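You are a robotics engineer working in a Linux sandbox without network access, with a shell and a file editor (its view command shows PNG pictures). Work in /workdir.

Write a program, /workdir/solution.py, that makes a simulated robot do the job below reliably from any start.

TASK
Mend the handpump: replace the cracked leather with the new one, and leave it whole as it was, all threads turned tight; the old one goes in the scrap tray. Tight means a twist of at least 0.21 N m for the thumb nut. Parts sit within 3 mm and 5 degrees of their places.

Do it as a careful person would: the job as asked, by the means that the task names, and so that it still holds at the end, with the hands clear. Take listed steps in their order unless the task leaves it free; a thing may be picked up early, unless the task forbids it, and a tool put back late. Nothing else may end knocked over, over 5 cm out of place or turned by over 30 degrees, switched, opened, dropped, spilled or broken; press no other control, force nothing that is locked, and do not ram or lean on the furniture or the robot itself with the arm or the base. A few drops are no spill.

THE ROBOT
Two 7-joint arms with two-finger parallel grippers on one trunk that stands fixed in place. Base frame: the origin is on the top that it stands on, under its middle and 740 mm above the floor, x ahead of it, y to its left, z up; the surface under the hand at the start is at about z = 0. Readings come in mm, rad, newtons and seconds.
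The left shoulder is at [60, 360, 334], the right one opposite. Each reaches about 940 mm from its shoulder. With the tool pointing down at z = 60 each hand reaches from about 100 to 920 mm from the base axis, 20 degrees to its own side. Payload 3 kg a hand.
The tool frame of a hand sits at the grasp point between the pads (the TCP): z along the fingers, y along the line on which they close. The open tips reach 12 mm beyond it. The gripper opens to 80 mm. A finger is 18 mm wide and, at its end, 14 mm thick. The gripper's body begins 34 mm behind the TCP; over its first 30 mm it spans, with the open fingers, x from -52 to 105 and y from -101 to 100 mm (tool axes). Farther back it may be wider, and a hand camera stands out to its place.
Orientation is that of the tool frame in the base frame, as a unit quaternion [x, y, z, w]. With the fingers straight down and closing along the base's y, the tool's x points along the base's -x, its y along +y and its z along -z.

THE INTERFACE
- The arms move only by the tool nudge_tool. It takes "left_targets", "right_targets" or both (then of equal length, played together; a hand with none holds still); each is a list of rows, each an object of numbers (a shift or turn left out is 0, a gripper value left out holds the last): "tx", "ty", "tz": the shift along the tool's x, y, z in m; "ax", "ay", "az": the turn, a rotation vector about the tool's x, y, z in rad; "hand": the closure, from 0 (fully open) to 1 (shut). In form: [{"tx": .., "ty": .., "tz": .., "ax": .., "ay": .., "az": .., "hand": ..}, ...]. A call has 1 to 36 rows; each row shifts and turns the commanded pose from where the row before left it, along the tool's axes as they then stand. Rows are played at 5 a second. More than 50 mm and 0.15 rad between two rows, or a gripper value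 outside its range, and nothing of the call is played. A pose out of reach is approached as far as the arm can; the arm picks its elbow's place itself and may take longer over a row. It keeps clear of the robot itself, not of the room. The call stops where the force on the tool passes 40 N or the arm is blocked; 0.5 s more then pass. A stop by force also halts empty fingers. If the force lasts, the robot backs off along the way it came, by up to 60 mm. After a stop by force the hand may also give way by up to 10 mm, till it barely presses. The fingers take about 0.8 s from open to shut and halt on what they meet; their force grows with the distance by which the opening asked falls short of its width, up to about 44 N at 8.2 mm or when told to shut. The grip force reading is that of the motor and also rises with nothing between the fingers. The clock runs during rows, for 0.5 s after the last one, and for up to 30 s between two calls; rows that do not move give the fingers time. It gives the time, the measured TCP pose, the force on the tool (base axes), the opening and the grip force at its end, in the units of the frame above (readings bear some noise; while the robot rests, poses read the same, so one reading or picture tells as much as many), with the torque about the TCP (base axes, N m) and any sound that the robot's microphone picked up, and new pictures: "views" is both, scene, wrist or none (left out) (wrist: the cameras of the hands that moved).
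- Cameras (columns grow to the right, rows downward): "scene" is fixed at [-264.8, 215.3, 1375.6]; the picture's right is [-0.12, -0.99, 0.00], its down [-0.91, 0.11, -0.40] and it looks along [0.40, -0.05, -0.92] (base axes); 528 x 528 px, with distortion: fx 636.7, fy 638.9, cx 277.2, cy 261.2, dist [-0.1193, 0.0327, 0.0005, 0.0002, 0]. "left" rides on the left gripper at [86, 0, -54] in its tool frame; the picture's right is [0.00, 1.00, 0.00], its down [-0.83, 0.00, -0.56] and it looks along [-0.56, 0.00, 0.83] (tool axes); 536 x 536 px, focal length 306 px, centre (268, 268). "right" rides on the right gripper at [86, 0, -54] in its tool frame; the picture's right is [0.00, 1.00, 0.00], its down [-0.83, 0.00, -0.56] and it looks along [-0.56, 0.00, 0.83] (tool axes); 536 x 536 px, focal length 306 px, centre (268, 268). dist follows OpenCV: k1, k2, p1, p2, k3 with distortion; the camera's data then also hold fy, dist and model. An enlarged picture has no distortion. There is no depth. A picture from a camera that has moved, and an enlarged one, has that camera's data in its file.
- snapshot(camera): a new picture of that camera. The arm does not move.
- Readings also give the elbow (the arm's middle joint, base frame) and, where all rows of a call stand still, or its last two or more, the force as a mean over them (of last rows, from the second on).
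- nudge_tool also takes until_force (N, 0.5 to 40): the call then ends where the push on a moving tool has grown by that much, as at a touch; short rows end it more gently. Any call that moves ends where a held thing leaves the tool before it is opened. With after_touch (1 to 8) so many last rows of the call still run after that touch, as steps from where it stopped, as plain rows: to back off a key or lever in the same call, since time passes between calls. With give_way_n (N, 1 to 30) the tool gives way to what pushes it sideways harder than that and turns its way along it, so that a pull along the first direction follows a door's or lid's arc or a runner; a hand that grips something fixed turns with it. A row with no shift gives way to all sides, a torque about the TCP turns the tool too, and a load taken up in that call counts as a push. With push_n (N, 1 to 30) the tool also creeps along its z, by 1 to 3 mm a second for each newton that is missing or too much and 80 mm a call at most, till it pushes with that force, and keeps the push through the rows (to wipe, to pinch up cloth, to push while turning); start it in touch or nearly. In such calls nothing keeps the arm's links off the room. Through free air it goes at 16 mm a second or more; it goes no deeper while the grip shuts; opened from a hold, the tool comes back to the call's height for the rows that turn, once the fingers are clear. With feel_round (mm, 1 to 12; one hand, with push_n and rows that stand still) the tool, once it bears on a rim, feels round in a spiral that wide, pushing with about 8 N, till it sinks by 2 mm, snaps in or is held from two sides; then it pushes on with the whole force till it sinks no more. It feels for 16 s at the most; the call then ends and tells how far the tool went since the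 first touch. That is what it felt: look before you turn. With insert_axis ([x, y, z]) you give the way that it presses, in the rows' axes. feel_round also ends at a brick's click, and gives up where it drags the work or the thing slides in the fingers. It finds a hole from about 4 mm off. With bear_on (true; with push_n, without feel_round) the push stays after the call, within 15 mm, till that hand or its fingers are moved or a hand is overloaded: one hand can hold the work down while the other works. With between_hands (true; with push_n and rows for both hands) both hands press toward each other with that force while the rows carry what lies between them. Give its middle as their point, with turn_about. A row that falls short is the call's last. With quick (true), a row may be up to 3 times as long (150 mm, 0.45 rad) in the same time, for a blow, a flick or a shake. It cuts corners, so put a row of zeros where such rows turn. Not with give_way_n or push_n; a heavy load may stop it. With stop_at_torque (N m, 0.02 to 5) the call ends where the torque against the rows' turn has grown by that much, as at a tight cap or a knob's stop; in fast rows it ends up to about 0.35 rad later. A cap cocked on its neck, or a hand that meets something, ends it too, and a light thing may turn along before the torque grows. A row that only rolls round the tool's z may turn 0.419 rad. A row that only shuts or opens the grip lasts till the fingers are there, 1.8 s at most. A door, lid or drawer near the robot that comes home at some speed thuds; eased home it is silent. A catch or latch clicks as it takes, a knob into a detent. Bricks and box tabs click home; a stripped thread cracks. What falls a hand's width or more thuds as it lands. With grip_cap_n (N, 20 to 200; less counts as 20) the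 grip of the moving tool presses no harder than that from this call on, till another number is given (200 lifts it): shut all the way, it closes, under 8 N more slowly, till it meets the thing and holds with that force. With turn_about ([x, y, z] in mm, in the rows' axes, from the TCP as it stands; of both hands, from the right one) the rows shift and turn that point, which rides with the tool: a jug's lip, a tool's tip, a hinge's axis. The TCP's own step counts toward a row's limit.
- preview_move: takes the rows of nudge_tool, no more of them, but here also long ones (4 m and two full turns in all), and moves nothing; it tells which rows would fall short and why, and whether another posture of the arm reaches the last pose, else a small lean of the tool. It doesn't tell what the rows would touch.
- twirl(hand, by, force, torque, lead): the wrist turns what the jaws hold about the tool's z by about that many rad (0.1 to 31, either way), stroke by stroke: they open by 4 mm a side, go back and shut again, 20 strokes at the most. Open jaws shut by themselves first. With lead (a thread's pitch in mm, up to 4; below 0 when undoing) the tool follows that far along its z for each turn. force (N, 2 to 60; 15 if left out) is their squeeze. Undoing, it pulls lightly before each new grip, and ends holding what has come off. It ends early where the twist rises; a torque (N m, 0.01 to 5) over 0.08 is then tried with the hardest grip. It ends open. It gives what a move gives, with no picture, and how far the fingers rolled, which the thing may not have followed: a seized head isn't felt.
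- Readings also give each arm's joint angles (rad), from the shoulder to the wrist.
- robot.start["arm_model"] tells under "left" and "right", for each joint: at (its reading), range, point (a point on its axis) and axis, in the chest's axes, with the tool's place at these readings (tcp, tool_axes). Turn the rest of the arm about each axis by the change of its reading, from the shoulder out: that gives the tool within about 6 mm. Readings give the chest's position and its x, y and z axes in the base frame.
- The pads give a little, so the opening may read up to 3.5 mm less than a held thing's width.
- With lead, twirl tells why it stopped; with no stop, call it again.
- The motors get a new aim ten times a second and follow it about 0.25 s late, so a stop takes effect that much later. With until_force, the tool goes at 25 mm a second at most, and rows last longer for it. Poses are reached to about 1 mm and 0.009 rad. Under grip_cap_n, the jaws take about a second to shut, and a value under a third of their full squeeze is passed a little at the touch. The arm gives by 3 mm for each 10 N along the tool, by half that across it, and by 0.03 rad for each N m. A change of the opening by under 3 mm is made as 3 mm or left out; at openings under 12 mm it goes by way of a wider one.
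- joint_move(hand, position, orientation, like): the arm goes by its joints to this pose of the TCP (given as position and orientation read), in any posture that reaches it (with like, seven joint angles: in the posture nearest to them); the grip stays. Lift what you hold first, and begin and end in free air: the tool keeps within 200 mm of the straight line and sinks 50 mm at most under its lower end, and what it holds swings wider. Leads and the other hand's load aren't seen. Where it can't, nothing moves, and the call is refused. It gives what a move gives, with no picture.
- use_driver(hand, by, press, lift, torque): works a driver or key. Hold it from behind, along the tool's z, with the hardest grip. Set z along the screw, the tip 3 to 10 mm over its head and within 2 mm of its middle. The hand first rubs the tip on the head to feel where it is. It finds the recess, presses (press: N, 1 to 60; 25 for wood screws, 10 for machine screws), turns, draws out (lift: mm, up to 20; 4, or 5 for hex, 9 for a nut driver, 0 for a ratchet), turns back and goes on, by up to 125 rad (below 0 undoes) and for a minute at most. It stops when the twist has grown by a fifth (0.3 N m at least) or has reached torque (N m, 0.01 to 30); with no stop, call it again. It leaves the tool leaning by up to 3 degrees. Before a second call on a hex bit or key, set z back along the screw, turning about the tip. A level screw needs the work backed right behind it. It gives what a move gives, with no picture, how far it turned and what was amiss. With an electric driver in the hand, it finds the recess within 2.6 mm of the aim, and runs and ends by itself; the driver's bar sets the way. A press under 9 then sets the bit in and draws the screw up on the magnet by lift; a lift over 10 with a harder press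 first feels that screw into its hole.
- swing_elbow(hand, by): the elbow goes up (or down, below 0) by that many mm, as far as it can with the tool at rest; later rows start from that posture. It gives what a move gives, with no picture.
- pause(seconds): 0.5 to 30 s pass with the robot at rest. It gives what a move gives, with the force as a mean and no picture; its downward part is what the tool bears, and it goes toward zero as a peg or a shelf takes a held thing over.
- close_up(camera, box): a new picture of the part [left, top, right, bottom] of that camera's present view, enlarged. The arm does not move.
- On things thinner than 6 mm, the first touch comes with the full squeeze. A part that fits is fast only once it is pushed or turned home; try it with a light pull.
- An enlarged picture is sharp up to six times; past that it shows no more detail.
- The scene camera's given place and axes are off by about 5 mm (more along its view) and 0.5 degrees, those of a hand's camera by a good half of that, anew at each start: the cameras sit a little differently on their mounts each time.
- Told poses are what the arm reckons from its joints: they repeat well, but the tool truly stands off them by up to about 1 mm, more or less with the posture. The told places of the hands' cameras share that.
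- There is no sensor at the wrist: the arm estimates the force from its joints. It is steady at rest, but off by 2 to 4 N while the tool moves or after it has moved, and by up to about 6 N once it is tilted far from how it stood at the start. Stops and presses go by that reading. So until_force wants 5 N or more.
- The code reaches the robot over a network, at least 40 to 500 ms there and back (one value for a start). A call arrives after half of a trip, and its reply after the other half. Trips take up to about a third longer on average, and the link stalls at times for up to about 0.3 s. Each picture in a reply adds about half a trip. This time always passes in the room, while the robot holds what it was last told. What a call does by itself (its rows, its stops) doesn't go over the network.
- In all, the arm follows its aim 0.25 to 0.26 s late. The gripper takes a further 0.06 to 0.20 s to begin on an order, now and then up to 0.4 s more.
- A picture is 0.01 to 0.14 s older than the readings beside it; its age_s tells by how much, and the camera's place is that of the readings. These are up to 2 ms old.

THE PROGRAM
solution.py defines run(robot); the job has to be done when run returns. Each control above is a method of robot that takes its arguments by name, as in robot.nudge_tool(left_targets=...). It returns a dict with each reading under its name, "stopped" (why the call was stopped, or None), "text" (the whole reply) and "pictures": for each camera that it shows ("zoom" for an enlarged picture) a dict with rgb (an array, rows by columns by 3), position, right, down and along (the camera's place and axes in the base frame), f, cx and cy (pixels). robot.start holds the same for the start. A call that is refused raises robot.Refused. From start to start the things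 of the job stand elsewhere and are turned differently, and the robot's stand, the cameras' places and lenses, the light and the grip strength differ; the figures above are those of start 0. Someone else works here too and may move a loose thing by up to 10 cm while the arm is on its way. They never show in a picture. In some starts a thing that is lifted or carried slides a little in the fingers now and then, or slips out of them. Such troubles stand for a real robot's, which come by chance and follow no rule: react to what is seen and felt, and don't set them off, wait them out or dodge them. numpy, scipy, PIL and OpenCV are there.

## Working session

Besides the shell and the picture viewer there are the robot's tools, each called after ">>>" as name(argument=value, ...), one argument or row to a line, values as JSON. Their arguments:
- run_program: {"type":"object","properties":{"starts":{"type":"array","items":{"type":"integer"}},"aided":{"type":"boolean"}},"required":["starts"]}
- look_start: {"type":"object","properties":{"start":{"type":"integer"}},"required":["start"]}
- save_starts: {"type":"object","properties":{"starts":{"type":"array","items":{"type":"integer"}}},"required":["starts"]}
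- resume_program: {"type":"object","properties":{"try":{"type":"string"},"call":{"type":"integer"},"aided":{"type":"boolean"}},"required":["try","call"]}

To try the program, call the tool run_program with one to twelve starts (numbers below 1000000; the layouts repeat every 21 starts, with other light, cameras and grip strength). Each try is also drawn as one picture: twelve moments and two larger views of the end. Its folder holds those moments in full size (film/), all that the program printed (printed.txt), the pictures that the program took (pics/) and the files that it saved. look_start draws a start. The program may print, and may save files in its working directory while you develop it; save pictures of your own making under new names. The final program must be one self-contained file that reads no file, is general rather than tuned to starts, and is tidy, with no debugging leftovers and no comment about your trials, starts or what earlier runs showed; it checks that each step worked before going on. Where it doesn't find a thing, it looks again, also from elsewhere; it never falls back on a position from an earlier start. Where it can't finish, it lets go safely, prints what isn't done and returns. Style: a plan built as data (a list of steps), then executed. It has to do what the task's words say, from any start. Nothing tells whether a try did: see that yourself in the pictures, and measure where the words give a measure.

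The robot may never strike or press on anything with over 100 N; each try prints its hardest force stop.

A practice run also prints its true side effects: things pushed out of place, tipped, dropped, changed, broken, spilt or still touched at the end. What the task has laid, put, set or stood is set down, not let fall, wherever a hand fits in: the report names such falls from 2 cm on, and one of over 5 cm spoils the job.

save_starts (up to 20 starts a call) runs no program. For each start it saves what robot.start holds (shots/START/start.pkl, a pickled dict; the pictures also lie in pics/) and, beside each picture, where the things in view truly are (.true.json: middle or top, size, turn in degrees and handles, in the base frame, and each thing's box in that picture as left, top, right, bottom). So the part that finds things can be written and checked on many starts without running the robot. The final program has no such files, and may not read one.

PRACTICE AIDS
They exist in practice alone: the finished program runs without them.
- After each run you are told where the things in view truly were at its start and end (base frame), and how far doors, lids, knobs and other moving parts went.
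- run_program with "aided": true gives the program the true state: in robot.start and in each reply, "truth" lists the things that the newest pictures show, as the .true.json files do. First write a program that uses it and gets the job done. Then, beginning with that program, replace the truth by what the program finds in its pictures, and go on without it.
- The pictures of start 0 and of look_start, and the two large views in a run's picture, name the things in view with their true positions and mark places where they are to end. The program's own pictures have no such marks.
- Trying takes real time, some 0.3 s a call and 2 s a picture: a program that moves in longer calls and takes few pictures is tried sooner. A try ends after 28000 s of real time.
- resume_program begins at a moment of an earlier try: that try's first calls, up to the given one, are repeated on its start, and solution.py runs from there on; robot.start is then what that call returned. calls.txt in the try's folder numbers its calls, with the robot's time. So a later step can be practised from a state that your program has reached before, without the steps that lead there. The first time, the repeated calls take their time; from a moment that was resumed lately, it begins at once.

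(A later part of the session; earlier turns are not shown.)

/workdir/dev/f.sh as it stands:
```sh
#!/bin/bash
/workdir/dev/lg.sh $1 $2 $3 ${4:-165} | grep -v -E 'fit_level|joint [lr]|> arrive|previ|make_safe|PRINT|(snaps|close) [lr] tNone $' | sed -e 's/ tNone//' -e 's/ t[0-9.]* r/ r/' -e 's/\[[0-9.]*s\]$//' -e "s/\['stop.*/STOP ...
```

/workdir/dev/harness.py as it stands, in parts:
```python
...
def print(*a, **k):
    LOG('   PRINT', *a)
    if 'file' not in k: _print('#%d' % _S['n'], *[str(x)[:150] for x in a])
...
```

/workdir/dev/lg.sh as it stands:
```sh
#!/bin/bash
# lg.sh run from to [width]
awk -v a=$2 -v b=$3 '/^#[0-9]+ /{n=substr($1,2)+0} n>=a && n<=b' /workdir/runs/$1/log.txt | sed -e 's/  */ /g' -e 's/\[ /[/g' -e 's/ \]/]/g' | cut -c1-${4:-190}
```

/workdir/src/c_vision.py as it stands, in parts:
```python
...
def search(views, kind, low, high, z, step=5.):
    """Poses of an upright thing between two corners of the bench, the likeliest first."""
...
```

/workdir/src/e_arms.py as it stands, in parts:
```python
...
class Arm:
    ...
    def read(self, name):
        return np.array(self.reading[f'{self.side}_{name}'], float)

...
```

```bash
cd /workdir && grep -c REFUSED runs/026*/log.txt | tr '\n' ' ' | sed 's/runs.026_start//g; s/.log.txt//g'; echo; sed -n 1,3p runs/026_start0/calls.txt | cut -c1-400; sed -n 233,236p runs/026_start0/calls.txt | cut -c1-400; grep -h -E "previ|reach'|meet" runs/026*/log.txt | grep -v -E "every row is in reach|>" | cut -c1-230 | head -20
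```

```text
0:6 1:0 14:0 15:0 16:0 17:0 19:6 20:0 3:0 5:0 6:0 9:0 
1 1.4 s joint_move
2 3.0 s joint_move
3 4.8 s joint_move
233 692.5 s joint_move
234 694.4 s joint_move
235 697.2 s joint_move
236 698.8 s joint_move
#286 previ r tNone ["right hand would fall short: row 6 (row 6: the arm would meet the robot's body; short by 62.0 mm and 0.07 rad;"]
#290 previ l tNone ["left hand would fall short: row 2, 3, 4 (row 2: the arm would meet the robot's body; short by 21.0 mm and 0.0 "]
#301 previ l tNone ["left hand would fall short: row 1, 2, 3, 4 (row 1: the arm would meet the robot's body; short by 12.0 mm and 0"]
#314 previ l tNone ["left hand would fall short: row 1, 2, 3, 4 (row 1: the arm would meet the robot's body; short by 11.0 mm and 0"]
#326 previ l tNone ["left hand would fall short: row 1, 2, 3, 4 (row 1: the arm would meet the robot's body; short by 11.0 mm and 0"]
#339 previ l tNone ["left hand would fall short: row 1, 2, 3, 4 (row 1: the arm would meet the robot's body; short by 11.0 mm and 0"]
#350 previ l tNone ["left hand would fall short: row 2, 3, 4 (row 2: the arm would meet the robot's body; short by 18.0 mm and 0.0 "]
#363 previ l tNone ["left hand would fall short: row 2, 3, 4 (row 2: the arm would meet the robot's body; short by 16.0 mm and 0.0 "]
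#374 previ l tNone ["left hand would fall short: row 1, 2, 3, 4 (row 1: the arm would meet the robot's body; short by 9.0 mm and 0."]
#397 previ l tNone ["left hand would fall short: row 2, 3, 4 (row 2: the arm would meet the robot's body; short by 17.0 mm and 0.0 "]
#409 previ l tNone ["left hand would fall short: row 2, 3, 4 (row 2: the arm would meet the robot's body; short by 15.0 mm and 0.0 "]
#421 previ l tNone ["left hand would fall short: row 1, 2, 3, 4 (row 1: the arm would meet the robot's body; short by 5.0 mm and 0."]
#432 previ l tNone ["left hand would fall short: row 2, 3, 4 (row 2: the arm would meet the robot's body; short by 13.0 mm and 0.0 "]
#445 previ l tNone ["left hand would fall short: row 2, 3, 4 (row 2: the arm would meet the robot's body; short by 16.0 mm and 0.0 "]
#457 previ l tNone ["left hand would fall short: row 1, 2, 3, 4 (row 1: the arm would meet the robot's body; short by 5.0 mm and 0."]
#469 previ l tNone ["left hand would fall short: row 2, 3, 4 (row 2: the arm would meet the robot's body; short by 13.0 mm and 0.0 "]
#482 previ l tNone ["left hand would fall short: row 2, 3, 4 (row 2: the arm would meet the robot's body; short by 14.0 mm and 0.0 "]
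#506 previ l tNone ["left hand would fall short: row 2, 3, 4 (row 2: the arm would meet the robot's body; short by 14.0 mm and 0.0 "]
#519 previ l tNone ["left hand would fall short: row 2, 3, 4 (row 2: the arm would meet the robot's body; short by 14.0 mm and 0.0 "]
#530 previ l tNone ["left hand would fall short: row 2, 3, 4 (row 2: the arm would meet the robot's body; short by 15.0 mm and 0.0 "]
```

```bash
cd /workdir && dev/lg.sh 026_start1 300 620 150 | grep -E '>|PRINT|!!|REFUSED|previ' | grep -v -E 'still_there|examine|see_held' | sed -e 's/\[[0-9. -]*\] \[[0-9. -]*\] \.//' | cut -c1-150 | awk '{k=$0; sub(/^#[0-9]+ /,"",k); if (k==p) c++; else {if (c) print "   x" c; c=0; print}; p=k}' | head -80
```

```text
#301 previ l tNone ["left hand would fall short: row 1, 2, 3, 4 (row 1: the arm would meet the robot's body; short by 12.0 mm and 0"]
 > arrive left new leather  -> False [0.5s]
#314 previ l tNone ["left hand would fall short: row 1, 2, 3, 4 (row 1: the arm would meet the robot's body; short by 11.0 mm and 0"]
 > arrive left new leather  -> False [0.6s]
#326 previ l tNone ["left hand would fall short: row 1, 2, 3, 4 (row 1: the arm would meet the robot's body; short by 11.0 mm and 0"]
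 > arrive left new leather  -> False [0.9s]
 > start_route new leather (119.7 -233.6 -0.0 y-5.9 t0.0) . -> None [16.1s]
#339 previ l tNone ["left hand would fall short: row 1, 2, 3, 4 (row 1: the arm would meet the robot's body; short by 11.0 mm and 0"]
 > arrive left new leather  -> False [0.8s]
#350 previ l tNone ["left hand would fall short: row 2, 3, 4 (row 2: the arm would meet the robot's body; short by 18.0 mm and 0.0 "]
 > arrive left new leather  -> False [1.0s]
#363 previ l tNone ["left hand would fall short: row 2, 3, 4 (row 2: the arm would meet the robot's body; short by 16.0 mm and 0.0 "]
 > arrive left new leather  -> False [1.4s]
#374 previ l tNone ["left hand would fall short: row 1, 2, 3, 4 (row 1: the arm would meet the robot's body; short by 9.0 mm and 0."]
 > arrive left new leather  -> False [0.9s]
 > start_route new leather (119.7 -233.6 -0.0 y-5.9 t0.0) . -> None [16.6s]
 PRINT lay the new leather on the base: neither arm has a way to carry the new leather
 > start_route new leather (185.7 -70.2 70.0 y-90.2 t0.0) . -> None [110.8s]
#397 previ l tNone ["left hand would fall short: row 2, 3, 4 (row 2: the arm would meet the robot's body; short by 17.0 mm and 0.0 "]
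 > arrive left new leather  -> False [0.9s]
#409 previ l tNone ["left hand would fall short: row 2, 3, 4 (row 2: the arm would meet the robot's body; short by 15.0 mm and 0.0 "]
 > arrive left new leather  -> False [0.7s]
#421 previ l tNone ["left hand would fall short: row 1, 2, 3, 4 (row 1: the arm would meet the robot's body; short by 5.0 mm and 0."]
 > arrive left new leather  -> False [0.5s]
#432 previ l tNone ["left hand would fall short: row 2, 3, 4 (row 2: the arm would meet the robot's body; short by 13.0 mm and 0.0 "]
 > arrive left new leather  -> False [1.2s]
 > start_route new leather (119.0 -232.3 -0.0 y-6.0 t0.0) . -> None [18.0s]
#445 previ l tNone ["left hand would fall short: row 2, 3, 4 (row 2: the arm would meet the robot's body; short by 16.0 mm and 0.0 "]
 > arrive left new leather  -> False [0.7s]
#457 previ l tNone ["left hand would fall short: row 1, 2, 3, 4 (row 1: the arm would meet the robot's body; short by 5.0 mm and 0."]
 > arrive left new leather  -> False [0.8s]
#469 previ l tNone ["left hand would fall short: row 2, 3, 4 (row 2: the arm would meet the robot's body; short by 13.0 mm and 0.0 "]
 > arrive left new leather  -> False [1.1s]
#482 previ l tNone ["left hand would fall short: row 2, 3, 4 (row 2: the arm would meet the robot's body; short by 14.0 mm and 0.0 "]
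 > arrive left new leather  -> False [1.5s]
 > start_route new leather (119.0 -232.3 -0.0 y-6.0 t0.0) . -> None [18.0s]
 PRINT lay the new leather on the base: neither arm has a way to carry the new leather
 > start_route new leather (185.7 -70.2 70.0 y-90.2 t0.0) . -> None [106.2s]
#506 previ l tNone ["left hand would fall short: row 2, 3, 4 (row 2: the arm would meet the robot's body; short by 14.0 mm and 0.0 "]
 > arrive left new leather  -> False [1.0s]
#519 previ l tNone ["left hand would fall short: row 2, 3, 4 (row 2: the arm would meet the robot's body; short by 14.0 mm and 0.0 "]
 > arrive left new leather  -> False [0.6s]
#530 previ l tNone ["left hand would fall short: row 2, 3, 4 (row 2: the arm would meet the robot's body; short by 15.0 mm and 0.0 "]
 > arrive left new leather  -> False [0.5s]
#542 previ l tNone ["left hand would fall short: row 2, 3, 4 (row 2: the arm would meet the robot's body; short by 13.0 mm and 0.0 "]
 > arrive left new leather  -> False [0.8s]
#554 previ l tNone ["left hand would fall short: row 2, 3, 4 (row 2: the arm would meet the robot's body; short by 16.0 mm and 0.0 "]
 > arrive left new leather  -> False [1.3s]
#567 previ l tNone ["left hand would fall short: row 2, 3, 4 (row 2: the arm would meet the robot's body; short by 9.0 mm and 0.0 r"]
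 > arrive left new leather  -> False [1.2s]
 > start_route new leather (114.8 -229.9 -0.0 y-6.1 t0.0) . -> None [23.5s]
#580 previ l tNone ["left hand would fall short: row 2, 3, 4 (row 2: the arm would meet the robot's body; short by 16.0 mm and 0.0 "]
 > arrive left new leather  -> False [0.6s]
#592 previ l tNone ["left hand would fall short: row 2, 3, 4 (row 2: the arm would meet the robot's body; short by 14.0 mm and 0.0 "]
 > arrive left new leather  -> False [0.7s]
#603 previ l tNone ['every row is in reach']
 > arrive left new leather  -> True [1.1s]
 > start_route new leather (114.8 -229.9 -0.0 y-6.1 t0.0) . -> left [10.9s]
 > reach_for left new leather (114.8 -229.9 -0.0 y-6.1 t0.0) [114.82 -229.87 19.2 103.9 22.] -> (6.6 -0.0 18.2 y108.8 t158.1) [0.1s]
 > set_down left new leather End[420. 120. 19.2 80. 22.] -> None [0.0s]
 > deliver left new leather End[114.82 -229.87 19.2 103.9 22.] End[420. 120. 19.2 80. 22.] -> None [0.4s]
```

```bash
cd /workdir && grep -h -o -E "'[^']*(sound|heard|thud|click|crack[s ])[^']*'" runs/026*/log.txt | grep -v -E "cracked" | sort | uniq -c | head; dev/f.sh 026_start5 540 572 | grep -E 'nut|PRINT' | cut -c1-150; echo; dev/f.sh 026_start19 400 430 | grep -E 'nut|PRINT' | cut -c1-150; python3 - <<'E'
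import re,glob
for run in sorted(glob.glob('runs/026_start*')):
    out=[];n=0
    for l in open(run+'/log.txt'):
        if '> see_held' in l: n+=1
        m=re.search(r'(>|!!) (thread_on|set_down) \w+ (\w+ ?\w*) End',l)
        if m:
            if m[2]=='thread_on': out.append('%s:%d%s'%(m[3][:4],n-1,'' if m[1]=='>' else '!'))
            n=0
    print(run[-7:],*out)
E
```

```text
      1 'heard: thud'
 > examine . right nut (182.6 -209.9 -0.0 y-60.0 t0.0) -> (182.9 -210.0 -0.0 y-60.0 t0.0) share 0.93 n 121 
 > still_there right nut . -> True 
 > examine . left nut (136.1 42.1 79.0 y90.0 t0.0) -> (134.7 42.3 79.0 y90.0 t0.0) share 0.83 n 73 
 > still_there left nut . -> True 
=== step 12 ('right nut',) after call 544
 > start_route right nut (136.1 -81.9 86.5 y-90.0 t0.0) . -> left 
 > examine . right nut (182.9 -210.0 -0.0 y-60.0 t0.0) 1.4 -> (187.1 -211.3 -0.0 y-60.0 t0.0) share 0.30 n 22 
 !! reach_for left right nut (182.9 -210.0 -0.0 y-60.0 t0.0) [182.9 -210.02 17.5 -20. 25.] -> the right nut is not where it was
 > examine . right nut (181.3 -209.4 -0.0 y-60.0 t0.0) -> (182.5 -210.8 -0.0 y-60.0 t0.0) share 0.92 n 121 
 > examine . right nut (181.2 -209.3 0.0 y-0.0 t0.0) -> (182.5 -210.8 -0.0 y0.0 t0.0) share 0.90 n 116 
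 > examine . right nut (599.4 185.2 0.0 y-0.0 t0.0) -> (598.9 186.4 0.0 y0.0 t0.0) share 0.21 n 9 
 > seek right nut . . -> True 
=== step 12 ('right nut',) after call 571

 > examine . left nut (359.4 30.3 -0.0 y90.0 t0.0) -> (359.4 30.2 -0.0 y90.0 t0.0) share 0.92 n 131 
 > still_there left nut . -> True 
=== step 10 ('left nut',) after call 402
 > start_route left nut (185.9 -8.0 86.5 y90.1 t0.0) . -> right 
 > examine . left nut (359.4 30.2 -0.0 y90.0 t0.0) 1.4 -> (352.2 39.3 -0.0 y90.0 t0.0) share 0.12 n 9 
 !! reach_for right left nut (359.4 30.2 -0.0 y90.0 t0.0) [359.36 30.25 17.5 90. 25.] -> the left nut is not where it was
 > examine . right nut (331.2 -116.8 -0.0 y-180.0 t0.0) -> (329.4 -117.2 -0.0 y-180.0 t0.0) share 0.94 n 132 
 > still_there right nut . -> True 
 > examine . left nut (333.0 82.9 -0.0 y0.0 t0.0) -> (336.0 80.4 -0.0 y0.0 t0.0) share 0.91 n 129 
 > examine . left nut (328.3 -129.9 20.0 y0.0 t0.0) -> (329.2 -126.5 20.0 y0.0 t0.0) share 0.67 n 44 
_start0 new :1 pump:1 left:1 righ:1
_start1 new :1 pump:1 left:1 righ:1
start14 new :6 pump:1 left:1 righ:1
start15 new :1 new :1 pump:1 left:1 righ:1
start16 new :1 pump:1 left:1 righ:1
start17 new :1 pump:1 left:1 righ:1
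start19 new :1 pump:1 left:1 righ:1
start20 new :1 pump:6 left:1 righ:1
_start3 new :1 pump:1 left:1 righ:1
_start5 new :1 pump:1 left:1 righ:1
_start6 new :1 pump:1 left:1 righ:1
_start9 new :1 pump:1 left:1 righ:1
```

```bash
cd /workdir && for r in "14 8" "20 9" "15 8"; do set -- $r; a=$(grep -m1 "=== step $2 " runs/026_start$1/log.txt | awk '{print $NF}'); b=$(grep -m1 "=== step $(($2+1)) " runs/026_start$1/log.txt | awk '{print $NF}'); echo "== $1 $a $b"; dev/f.sh 026_start$1 $a $b 200 | grep -E 'see_held [lr]|see_base|STOP|(snaps|close).*(new lea|brass)|examine . (new|pump)|reach_for|seek' | sed -e 's/ (.*) \. -> (.*) abs/ abs/' -e 's/moved.*//' -e 's/ F\[.*Tz/ Tz/' | cut -c1-130; done
```

```text
== 14 292 371
 > examine . new leather (115.8 -192.9 -0.0 y147.5 t0.0) 1.4 -> (116.2 -194.0 -0.0 y147.5 t0.0) share 0.96 n 100 
 > reach_for left new leather (115.8 -192.9 -0.0 y147.5 t0.0) [115.79 -192.87 19.2 -47.54 -25.] -> (-8.4 0.6 17.7 y163.4 t154.9) 
#312 snaps l new lea[187 30 123] y-90 t0 
 > see_held left new leather abs (186.9 29.1 110.4 y-90.0 t1.5) 
#314 snaps l new lea[186 30 114] y-90 t1 
 > see_held left new leather abs (186.7 29.6 102.1 y-89.9 t0.9) 
 fit see_base 1 (186.7 30.0 0.8 y-89.9 t0.0) share 0.94 n 61 
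#316 nudge l r18 [187. 28.3 105.9 74.76 -26.66] e[0.48 -1.48 19.82] lag-0.05 Tz0.09 w19.6 g19 STOP
#317 nudge l r10 [186.6 27.4 102.6 74.76 -26.66] e[0.1 -2.32 16.47] lag-0.05 Tz0.10 w19.6 g19 STOP
#320 snaps l new lea[187 30 114] y-90 t8 
 > see_held left new leather abs (187.0 30.9 101.6 y-89.5 t6.5) 
 fit see_base 1 (186.6 30.1 0.6 y-89.8 t0.0) share 0.91 n 62 
#322 nudge l r18 [187.4 29.7 106.9 74.68 -20.58] e[0.51 -1.45 20.85] lag0.08 Tz0.02 w19.6 g19 STOP
#323 nudge l r11 [187.4 28.3 102.4 74.61 -20.4] e[0.52 -2.87 16.32] lag0.01 Tz0.12 w19.6 g18 STOP
 > see_held left new leather abs (187.4 30.7 101.5 y-89.6 t6.6) 
 fit see_base 1 (186.7 29.8 1.0 y-90.0 t0.0) share 0.89 n 56 
#328 nudge l r18 [187.6 29.7 103.7 74.63 -13.67] e[0.31 -1.45 17.94] lag0.23 Tz0.01 w19.6 g18 STOP
#329 nudge l r9 [187.7 29.3 102. 74.62 -13.76] e[0.38 -1.81 16.22] lag0.22 Tz0.07 w19.6 g18 STOP
#332 snaps l new lea[187 31 114] y-90 t8 
 > see_held left new leather abs (186.4 31.6 102.3 y-90.4 t7.5) 
 fit see_base 1 (186.4 30.3 0.9 y-89.9 t0.0) share 0.84 n 56 
#334 nudge l r18 [187.4 35.3 112.3 75.52 -6.68] e[0.08 0.09 27.55] lag0.21 Tz0.01 w19.6 g19 STOP
#335 nudge l r14 [187.6 34.8 112.2 75.52 -6.68] e[0.23 -0.4 27.47] lag0.21 Tz-0.03 w19.6 g18 STOP
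#338 snaps l new lea[186 32 114] y-90 t0 
 > see_held left new leather abs (186.3 30.6 102.0 y-89.9 t0.6) 
 fit see_base 1 (186.8 29.9 0.9 y-89.9 t0.0) share 0.84 n 59 
#340 nudge l r18 [188.7 34.2 112.1 75.52 -6.68] e[-0.2 0.64 27.64] lag0.04 Tz0.01 w19.6 g19 STOP
#341 nudge l r14 [189.6 30.3 101. 75.6 -6.44] e[0.7 -3.3 16.5] lag0.12 Tz-0.08 w19.6 g19 STOP
#344 snaps l new lea[187 28 114] y-92 t10 
 > see_held left new leather abs (187.8 28.9 102.9 y-91.3 t10.5) 
 fit see_base 1 (186.6 30.3 0.8 y-89.9 t0.0) share 0.87 n 60 
#346 nudge l r18 [187. 32.4 86.9 77.49 4.07] e[0.45 -2.53 4.] lag0.15 Tz0.01 w19.9 g19 STOP
#354 snaps l new lea[187 29 81] y-90 t0 
 > seek cracked leather . . -> False 
 > examine . new leather (186.2 30.1 70.0 y-90.2 t0.0) -> (188.2 28.2 70.0 y-89.9 t0.0) share 0.81 n 134 
== 20 327 391
 > examine . new leather (186.0 29.9 70.0 y-89.8 t0.0) -> (187.1 28.8 70.0 y-90.0 t0.0) share 0.74 n 122 
 > examine . pump (422.9 389.7 -0.0 y89.7 t0.0) 1.4 -> (420.1 389.9 -0.0 y90.0 t0.0) share 0.88 n 113 
 > reach_for left pump (422.9 389.7 -0.0 y89.7 t0.0) [422.87 389.69 112. 269.65 -55.] -> (-92.2 -0.6 64.5 y-179.9 t125.0) 
#343 snaps l brass p[196 28 186] y-98 t2 
 > see_held left pump abs (185.6 30.1 115.9 y-89.6 t0.1) 
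#345 snaps l brass p[197 27 176] y-99 t0 
 > see_held left pump abs (186.3 28.3 105.1 y-90.0 t0.7) 
 fit see_base 1 (186.2 30.0 0.2 y-90.1 t0.0) share 0.82 n 50 
#347 nudge l r16 [187. 28.3 217.8 90.14 -55.09] e[0.27 -1.67 36.1] lag0.21 Tz0.01 w51.2 g37 STOP
#348 nudge l r19 [186.8 30.4 217.6 90.03 -54.98] e[0.05 0.41 35.92] lag0.10 Tz-0.06 w51.2 g38 STOP
#351 snaps l brass p[198 29 176] y-98 t0 
 > see_held left pump abs (186.4 29.5 105.3 y-89.9 t0.2) 
 fit see_base 1 (186.0 29.5 0.2 y-90.0 t0.0) share 0.80 n 48 
#353 nudge l r16 [186.6 29.2 217.7 90.11 -55.01] e[0.05 -0.24 35.96] lag0.11 Tz-0.11 w51.2 g37 STOP
#354 nudge l r18 [186.7 29.6 217.7 90.03 -54.98] e[0.11 0.18 35.98] lag0.04 Tz-0.05 w51.2 g37 STOP
#357 snaps l brass p[197 29 176] y-98 t0 
 > see_held left pump abs (186.3 29.3 105.2 y-89.9 t0.1) 
 fit see_base 1 (186.1 29.9 0.2 y-90.1 t0.0) share 0.80 n 49 
#359 nudge l r16 [187.1 28.3 217.6 90.03 -54.98] e[0.41 -0.48 35.92] lag0.06 Tz-0.22 w51.2 g37 STOP
#360 nudge l r18 [186.9 28.7 217.6 90.03 -54.98] e[0.2 -0.07 35.9] lag0.06 Tz-0.32 w51.2 g37 STOP
#363 snaps l brass p[197 28 176] y-98 t0 
 > see_held left pump abs (186.6 28.4 105.1 y-90.0 t0.1) 
 fit see_base 1 (186.1 29.9 0.6 y-90.1 t0.0) share 0.84 n 56 
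#365 nudge l r16 [186.4 29.9 217.6 90.03 -54.98] e[-0.2 -1.15 35.42] lag0.06 Tz-0.16 w51.2 g37 STOP
#366 nudge l r18 [186.6 30.8 217.6 90.03 -54.98] e[-0.02 -0.23 35.48] lag0.06 Tz-0.20 w51.2 g37 STOP
#369 snaps l brass p[197 30 176] y-98 t0 
 > see_held left pump abs (188.4 30.1 94.5 y-96.8 t1.0) 
 fit see_base 1 (186.3 30.1 0.3 y-90.0 t0.0) share 0.79 n 54 
#371 nudge l r16 [186. 30. 217.3 96.75 -55.21] e[-0.12 0.41 24.91] lag-0.12 Tz-0.20 w51.2 g38 STOP
#372 nudge l r13 [185.7 29.9 216.6 96.86 -55.32] e[-0.43 0.39 24.18] lag-0.01 Tz-0.16 w51.2 g37 STOP
#375 snaps l brass p[195 30 183] y-92 t1 
 > see_held left pump abs (184.3 27.7 100.9 y-91.8 t1.3) 
 fit see_base 1 (186.5 29.7 0.4 y-90.0 t0.0) share 0.78 n 54 
#377 nudge l r16 [185.4 29.4 197.6 98.52 -56.43] e[-0.16 0.25 5.04] lag-0.05 Tz0.08 w51.2 g37 STOP
#384 snaps l brass p[196 30 156] y-90 t0 
== 15 315 393
 > examine . new leather (171.8 -112.4 -0.0 y-43.2 t0.0) 1.4 -> (169.1 -112.3 -0.0 y-43.2 t0.0) share 0.93 n 95 
 > reach_for left new leather (171.8 -112.4 -0.0 y-43.2 t0.0) [171.78 -112.43 19.2 -43.18 10.] -> (3.5 0.3 18.6 y-0.0 t170.2) 
#332 snaps l new lea[136 79 118] y-91 t0 
 > see_held left new leather abs (136.2 79.9 106.5 y-90.5 t0.9) 
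#334 snaps l new lea[136 79 112] y-90 t0 
 > see_held left new leather abs (136.0 80.2 100.7 y-90.2 t1.1) 
 fit see_base 1 (135.8 79.7 1.0 y-90.0 t0.0) share 0.93 n 41 
#336 nudge l r18 [135.8 80.2 93.6 -89.27 9.33] e[0.05 0.24 3.59] lag-0.18 Tz0.14 w19.7 g18 STOP
#345 snaps l new lea[136 80 81] y-91 t0 
 > examine . pump (419.3 360.1 -0.0 y90.1 t0.0) -> (419.7 360.6 -0.0 y90.2 t0.0) share 0.77 n 234 
 > examine . new leather (139.9 74.9 70.0 y-89.6 t0.0) 1.4 -> (136.4 80.7 70.0 y-90.4 t0.0) share 0.83 n 60 
 > reach_for right new leather (139.9 74.9 70.0 y-89.6 t0.0) [139.92 74.86 89.2 -89.63 0.] -> (0.1 -0.1 19.1 y-0.2 t179.9) 
#371 snaps r new lea[137 85 123] y-92 t2 
 > see_held right new leather abs (136.4 85.7 110.1 y-92.1 t4.1) 
#373 snaps r new lea[137 79 114] y-90 t2 
 > see_held right new leather abs (136.6 80.6 102.3 y-89.9 t1.6) 
 fit see_base 1 (136.9 80.4 1.0 y-89.8 t0.0) share 0.88 n 59 
#375 nudge r r18 [137.3 74.5 89.3 -87.48 -2.84] e[0.21 -0.17 2.91] lag-0.14 Tz0.20 w19.7 g19 STOP
#382 snaps l new lea[137 79 81] y-90 t0 
 > examine . pump (419.7 360.6 -0.0 y90.2 t0.0) -> (420.7 360.5 -0.0 y90.1 t0.0) share 0.79 n 238 
 > examine . new leather (136.0 80.0 70.0 y-89.8 t0.0) -> (140.5 79.4 70.0 y-90.0 t0.0) share 0.82 n 137 
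```

```bash
cd /workdir && python3 - <<'E'
import re,glob
for run in sorted(glob.glob('runs/026_start*')):
    L=open(run+'/log.txt').read().split('\n'); done=0
    for i,l in enumerate(L):
        if 'fit see_base' in l and 'new leather' in L[i-1] and not done:
            done=1
            tr=[x for x in L[i-14:i] if 'new lea[' in x][-1]
            st=[x for x in L[i:i+4] if x.startswith('#')][:3]
            f=lambda s:re.sub(' +',' ',s)
            print(run[-2:],re.search(r'new lea\[.*?t\d+',tr)[0][7:],L[i-1].split('abs')[1][:-7],'base',re.search(r'\(.*?\)',l)[0][:-6],*[f(re.search(r'\[.*?\] e\[.*?\]',s)[0])[1:]+' '+re.search(r'w\d+\.\d',s)[0] for s in st[1:2]])
E
dev/lg.sh 026_start20 342 346 | grep 'fit see_held' | cut -c1-120; dev/lg.sh 026_start15 338 352 130 | grep -E 'new l'
```

```text
t0 [185 81 113] y-89 t0  (185.4 79.6 101.3 y-89.5 t1.0) base (186.2 79.5 1.1 y-90.0 186. 80.1 92.9 86.31 -12.44] e[-0.12 0.12 3.09] w19.5
t1 [186 -68 113] y-91 t1  (185.9 -69.6 101.2 y-90.0 t1.8) base (185.8 -69.5 1.2 y-90.0 185.5 -69.1 89. 94.46 -0.32] e[-0.12 -0.5 2.8 ] w19.9
14 [186 30 114] y-90 t1  (186.7 29.6 102.1 y-89.9 t0.9) base (186.7 30.0 0.8 y-89.9 187. 28.3 105.9 74.76 -26.66] e[ 0.48 -1.48 19.82] w19.6
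15 [136 79 112] y-90 t0  (136.0 80.2 100.7 y-90.2 t1.1) base (135.8 79.7 1.0 y-90.0 135.8 80.2 93.6 -89.27 9.33] e[0.05 0.24 3.59] w19.7
16 [137 81 113] y-90 t0  (135.9 79.8 101.3 y-90.7 t0.2) base (135.7 79.9 1.0 y-90.3 135.7 80.4 88.5 89.68 -12.66] e[ 0.09 -0.3 2.96] w19.6
17 [136 -18 112] y-90 t1  (135.6 -19.2 101.0 y-90.4 t0.8) base (136.1 -19.9 1.0 y-90.2 135.9 -20. 88.6 99.65 -0.56] e[-0.12 -0.36 3.5 ] w19.7
19 [185 -72 112] y-91 t0  (186.4 -69.6 101.2 y-89.9 t1.7) base (186.1 -68.6 0.8 y-89.6 185.5 -69.3 89. -70.08 -38.7 ] e[-0.12 -0.35 4.03] w20.0
20 [186 30 114] y-90 t1  (186.0 29.3 101.2 y-89.8 t0.1) base (186.2 30.4 0.9 y-90.2 186.2 30.5 89.5 89.68 -1.05] e[ 0.24 -0.29 2.9 ] w19.6
t3 [186 30 113] y-90 t2  (185.5 29.9 100.5 y-89.6 t1.5) base (186.2 29.6 0.7 y-89.8 186.2 28.3 101.2 74.63 -26.99] e[-0.05 -1.07 15.4 ] w20.7
t5 [137 -19 113] y-98 t7  (137.2 -18.2 99.1 y-96.5 t8.9) base (135.7 -20.1 0.8 y-89.7 135.5 -18.3 89.1 96.16 18.91] e[ 0.63 -0.71 1.19] w19.8
t6 [136 -18 112] y-89 t1  (136.7 -19.5 100.6 y-89.6 t1.1) base (137.4 -20.5 1.5 y-89.9 137.4 -19.8 89.6 85.38 -0.57] e[ 0.31 -0.63 3.2 ] w19.8
t9 [186 29 112] y-91 t0  (186.4 30.2 100.9 y-90.1 t0.5) base (186.8 29.7 1.2 y-89.5 186.4 28.8 91.3 -85.92 10.23] e[-0.28 0.67 3.04] w19.5
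 fit see_held 1 (186.6 28.3 227.4 y89.0 t1.8) share 0.24 n 20 moved [-1.85 -0.71 -0.96]
 fit see_held 1 (186.3 25.2 214.8 y89.2 t1.4) share 0.35 n 27 moved [-1.82 0.33 -2.78]
#345 snaps l tNone new lea[136 80 81] y-91 t0 
```

```bash
cd /workdir && ls runs/023_start1/pics 2>/dev/null | wc -l; ls dev/keep | wc -l; for f in runs/026*/log.txt; do echo -n "${f:14:-8}: "; grep -E "still_there.*False|> seek" $f | sed -e 's/ *> //' -e 's/ \. .*-> /=/' -e 's/ \[.*//' -e 's/still_there/ST/' | tail -n +5 | uniq -c | tr -s ' ' | tr '\n' ';'; echo; done; dev/lg.sh 026_start14 352 372 150 | grep -E "cracked leather" | cut -c1-150|head -8; grep -h "> examine" runs/026*/log.txt | python3 -c "
import sys,re,collections,numpy as np
D=collections.defaultdict(list)
for l in sys.stdin:
    m=re.search(r'examine \. ([a-z ]+) \(.*\) (1.4 )?-> .*share (\S+) n (\d+)',l)
    if m and m[2]: D[m[1][-7:]+(' seat' if float(re.search(r'\(\S+ \S+ (\S+)',l)[1])>50 else '')].append(float(m[3]))
for k,v in D.items(): print(k,len(v),np.sort(v)[:5],np.median(v))"
```

```text
0
20
0: 
1: 
14:  1 ST cracked leather=False; 1 seek cracked leather=False; 1 ST cracked leather=False; 1 seek cracked leather=False;
15: 
16:  1 ST cracked leather=False; 1 seek cracked leather=False; 1 ST cracked leather=False; 1 seek cracked leather=False;
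17: 
19:  1 seek left nut=True;
20: 
3:  1 seek left nut=True;
5:  1 seek right nut=True;
6: 
9: 
 > examine . cracked leather (339.0 218.9 4.0 y-125.2 t0.0) -> (340.8 216.5 4.0 y-125.2 t0.0) share 0.52 n 74 [0.2s]
 > still_there cracked leather . -> False [0.4s]
 > examine . cracked leather (337.9 218.3 4.0 y-125.1 t0.0) -> (338.6 218.3 4.0 y-125.4 t0.0) share 0.54 n 77 [0.2s]
 > examine . cracked leather (352.7 -451.5 76.0 y106.0 t0.0) -> (351.3 -446.2 76.0 y106.2 t0.0) share 0.20 n 11 [0.2s]
 > examine . cracked leather (330.8 278.7 4.0 y49.1 t0.0) -> (336.5 275.6 4.0 y44.6 t0.0) share 0.38 n 10 [0.2s]
 > seek cracked leather . . -> False [3.7s]
ght nut seat 36 [0.62 0.71 0.74 0.8  0.8 ] 0.86
eft nut seat 37 [0.64 0.68 0.72 0.79 0.81] 0.86
pump seat 12 [0.8  0.87 0.89 0.89 0.9 ] 0.9
leather seat 13 [0.77 0.78 0.78 0.83 0.83] 0.88
leather 15 [0.89 0.9  0.93 0.93 0.94] 0.95
pump 12 [0.85 0.88 0.88 0.89 0.91] 0.91
eft nut 13 [0.12 0.84 0.86 0.86 0.86] 0.88
ght nut 13 [0.3  0.78 0.81 0.84 0.85] 0.88
```

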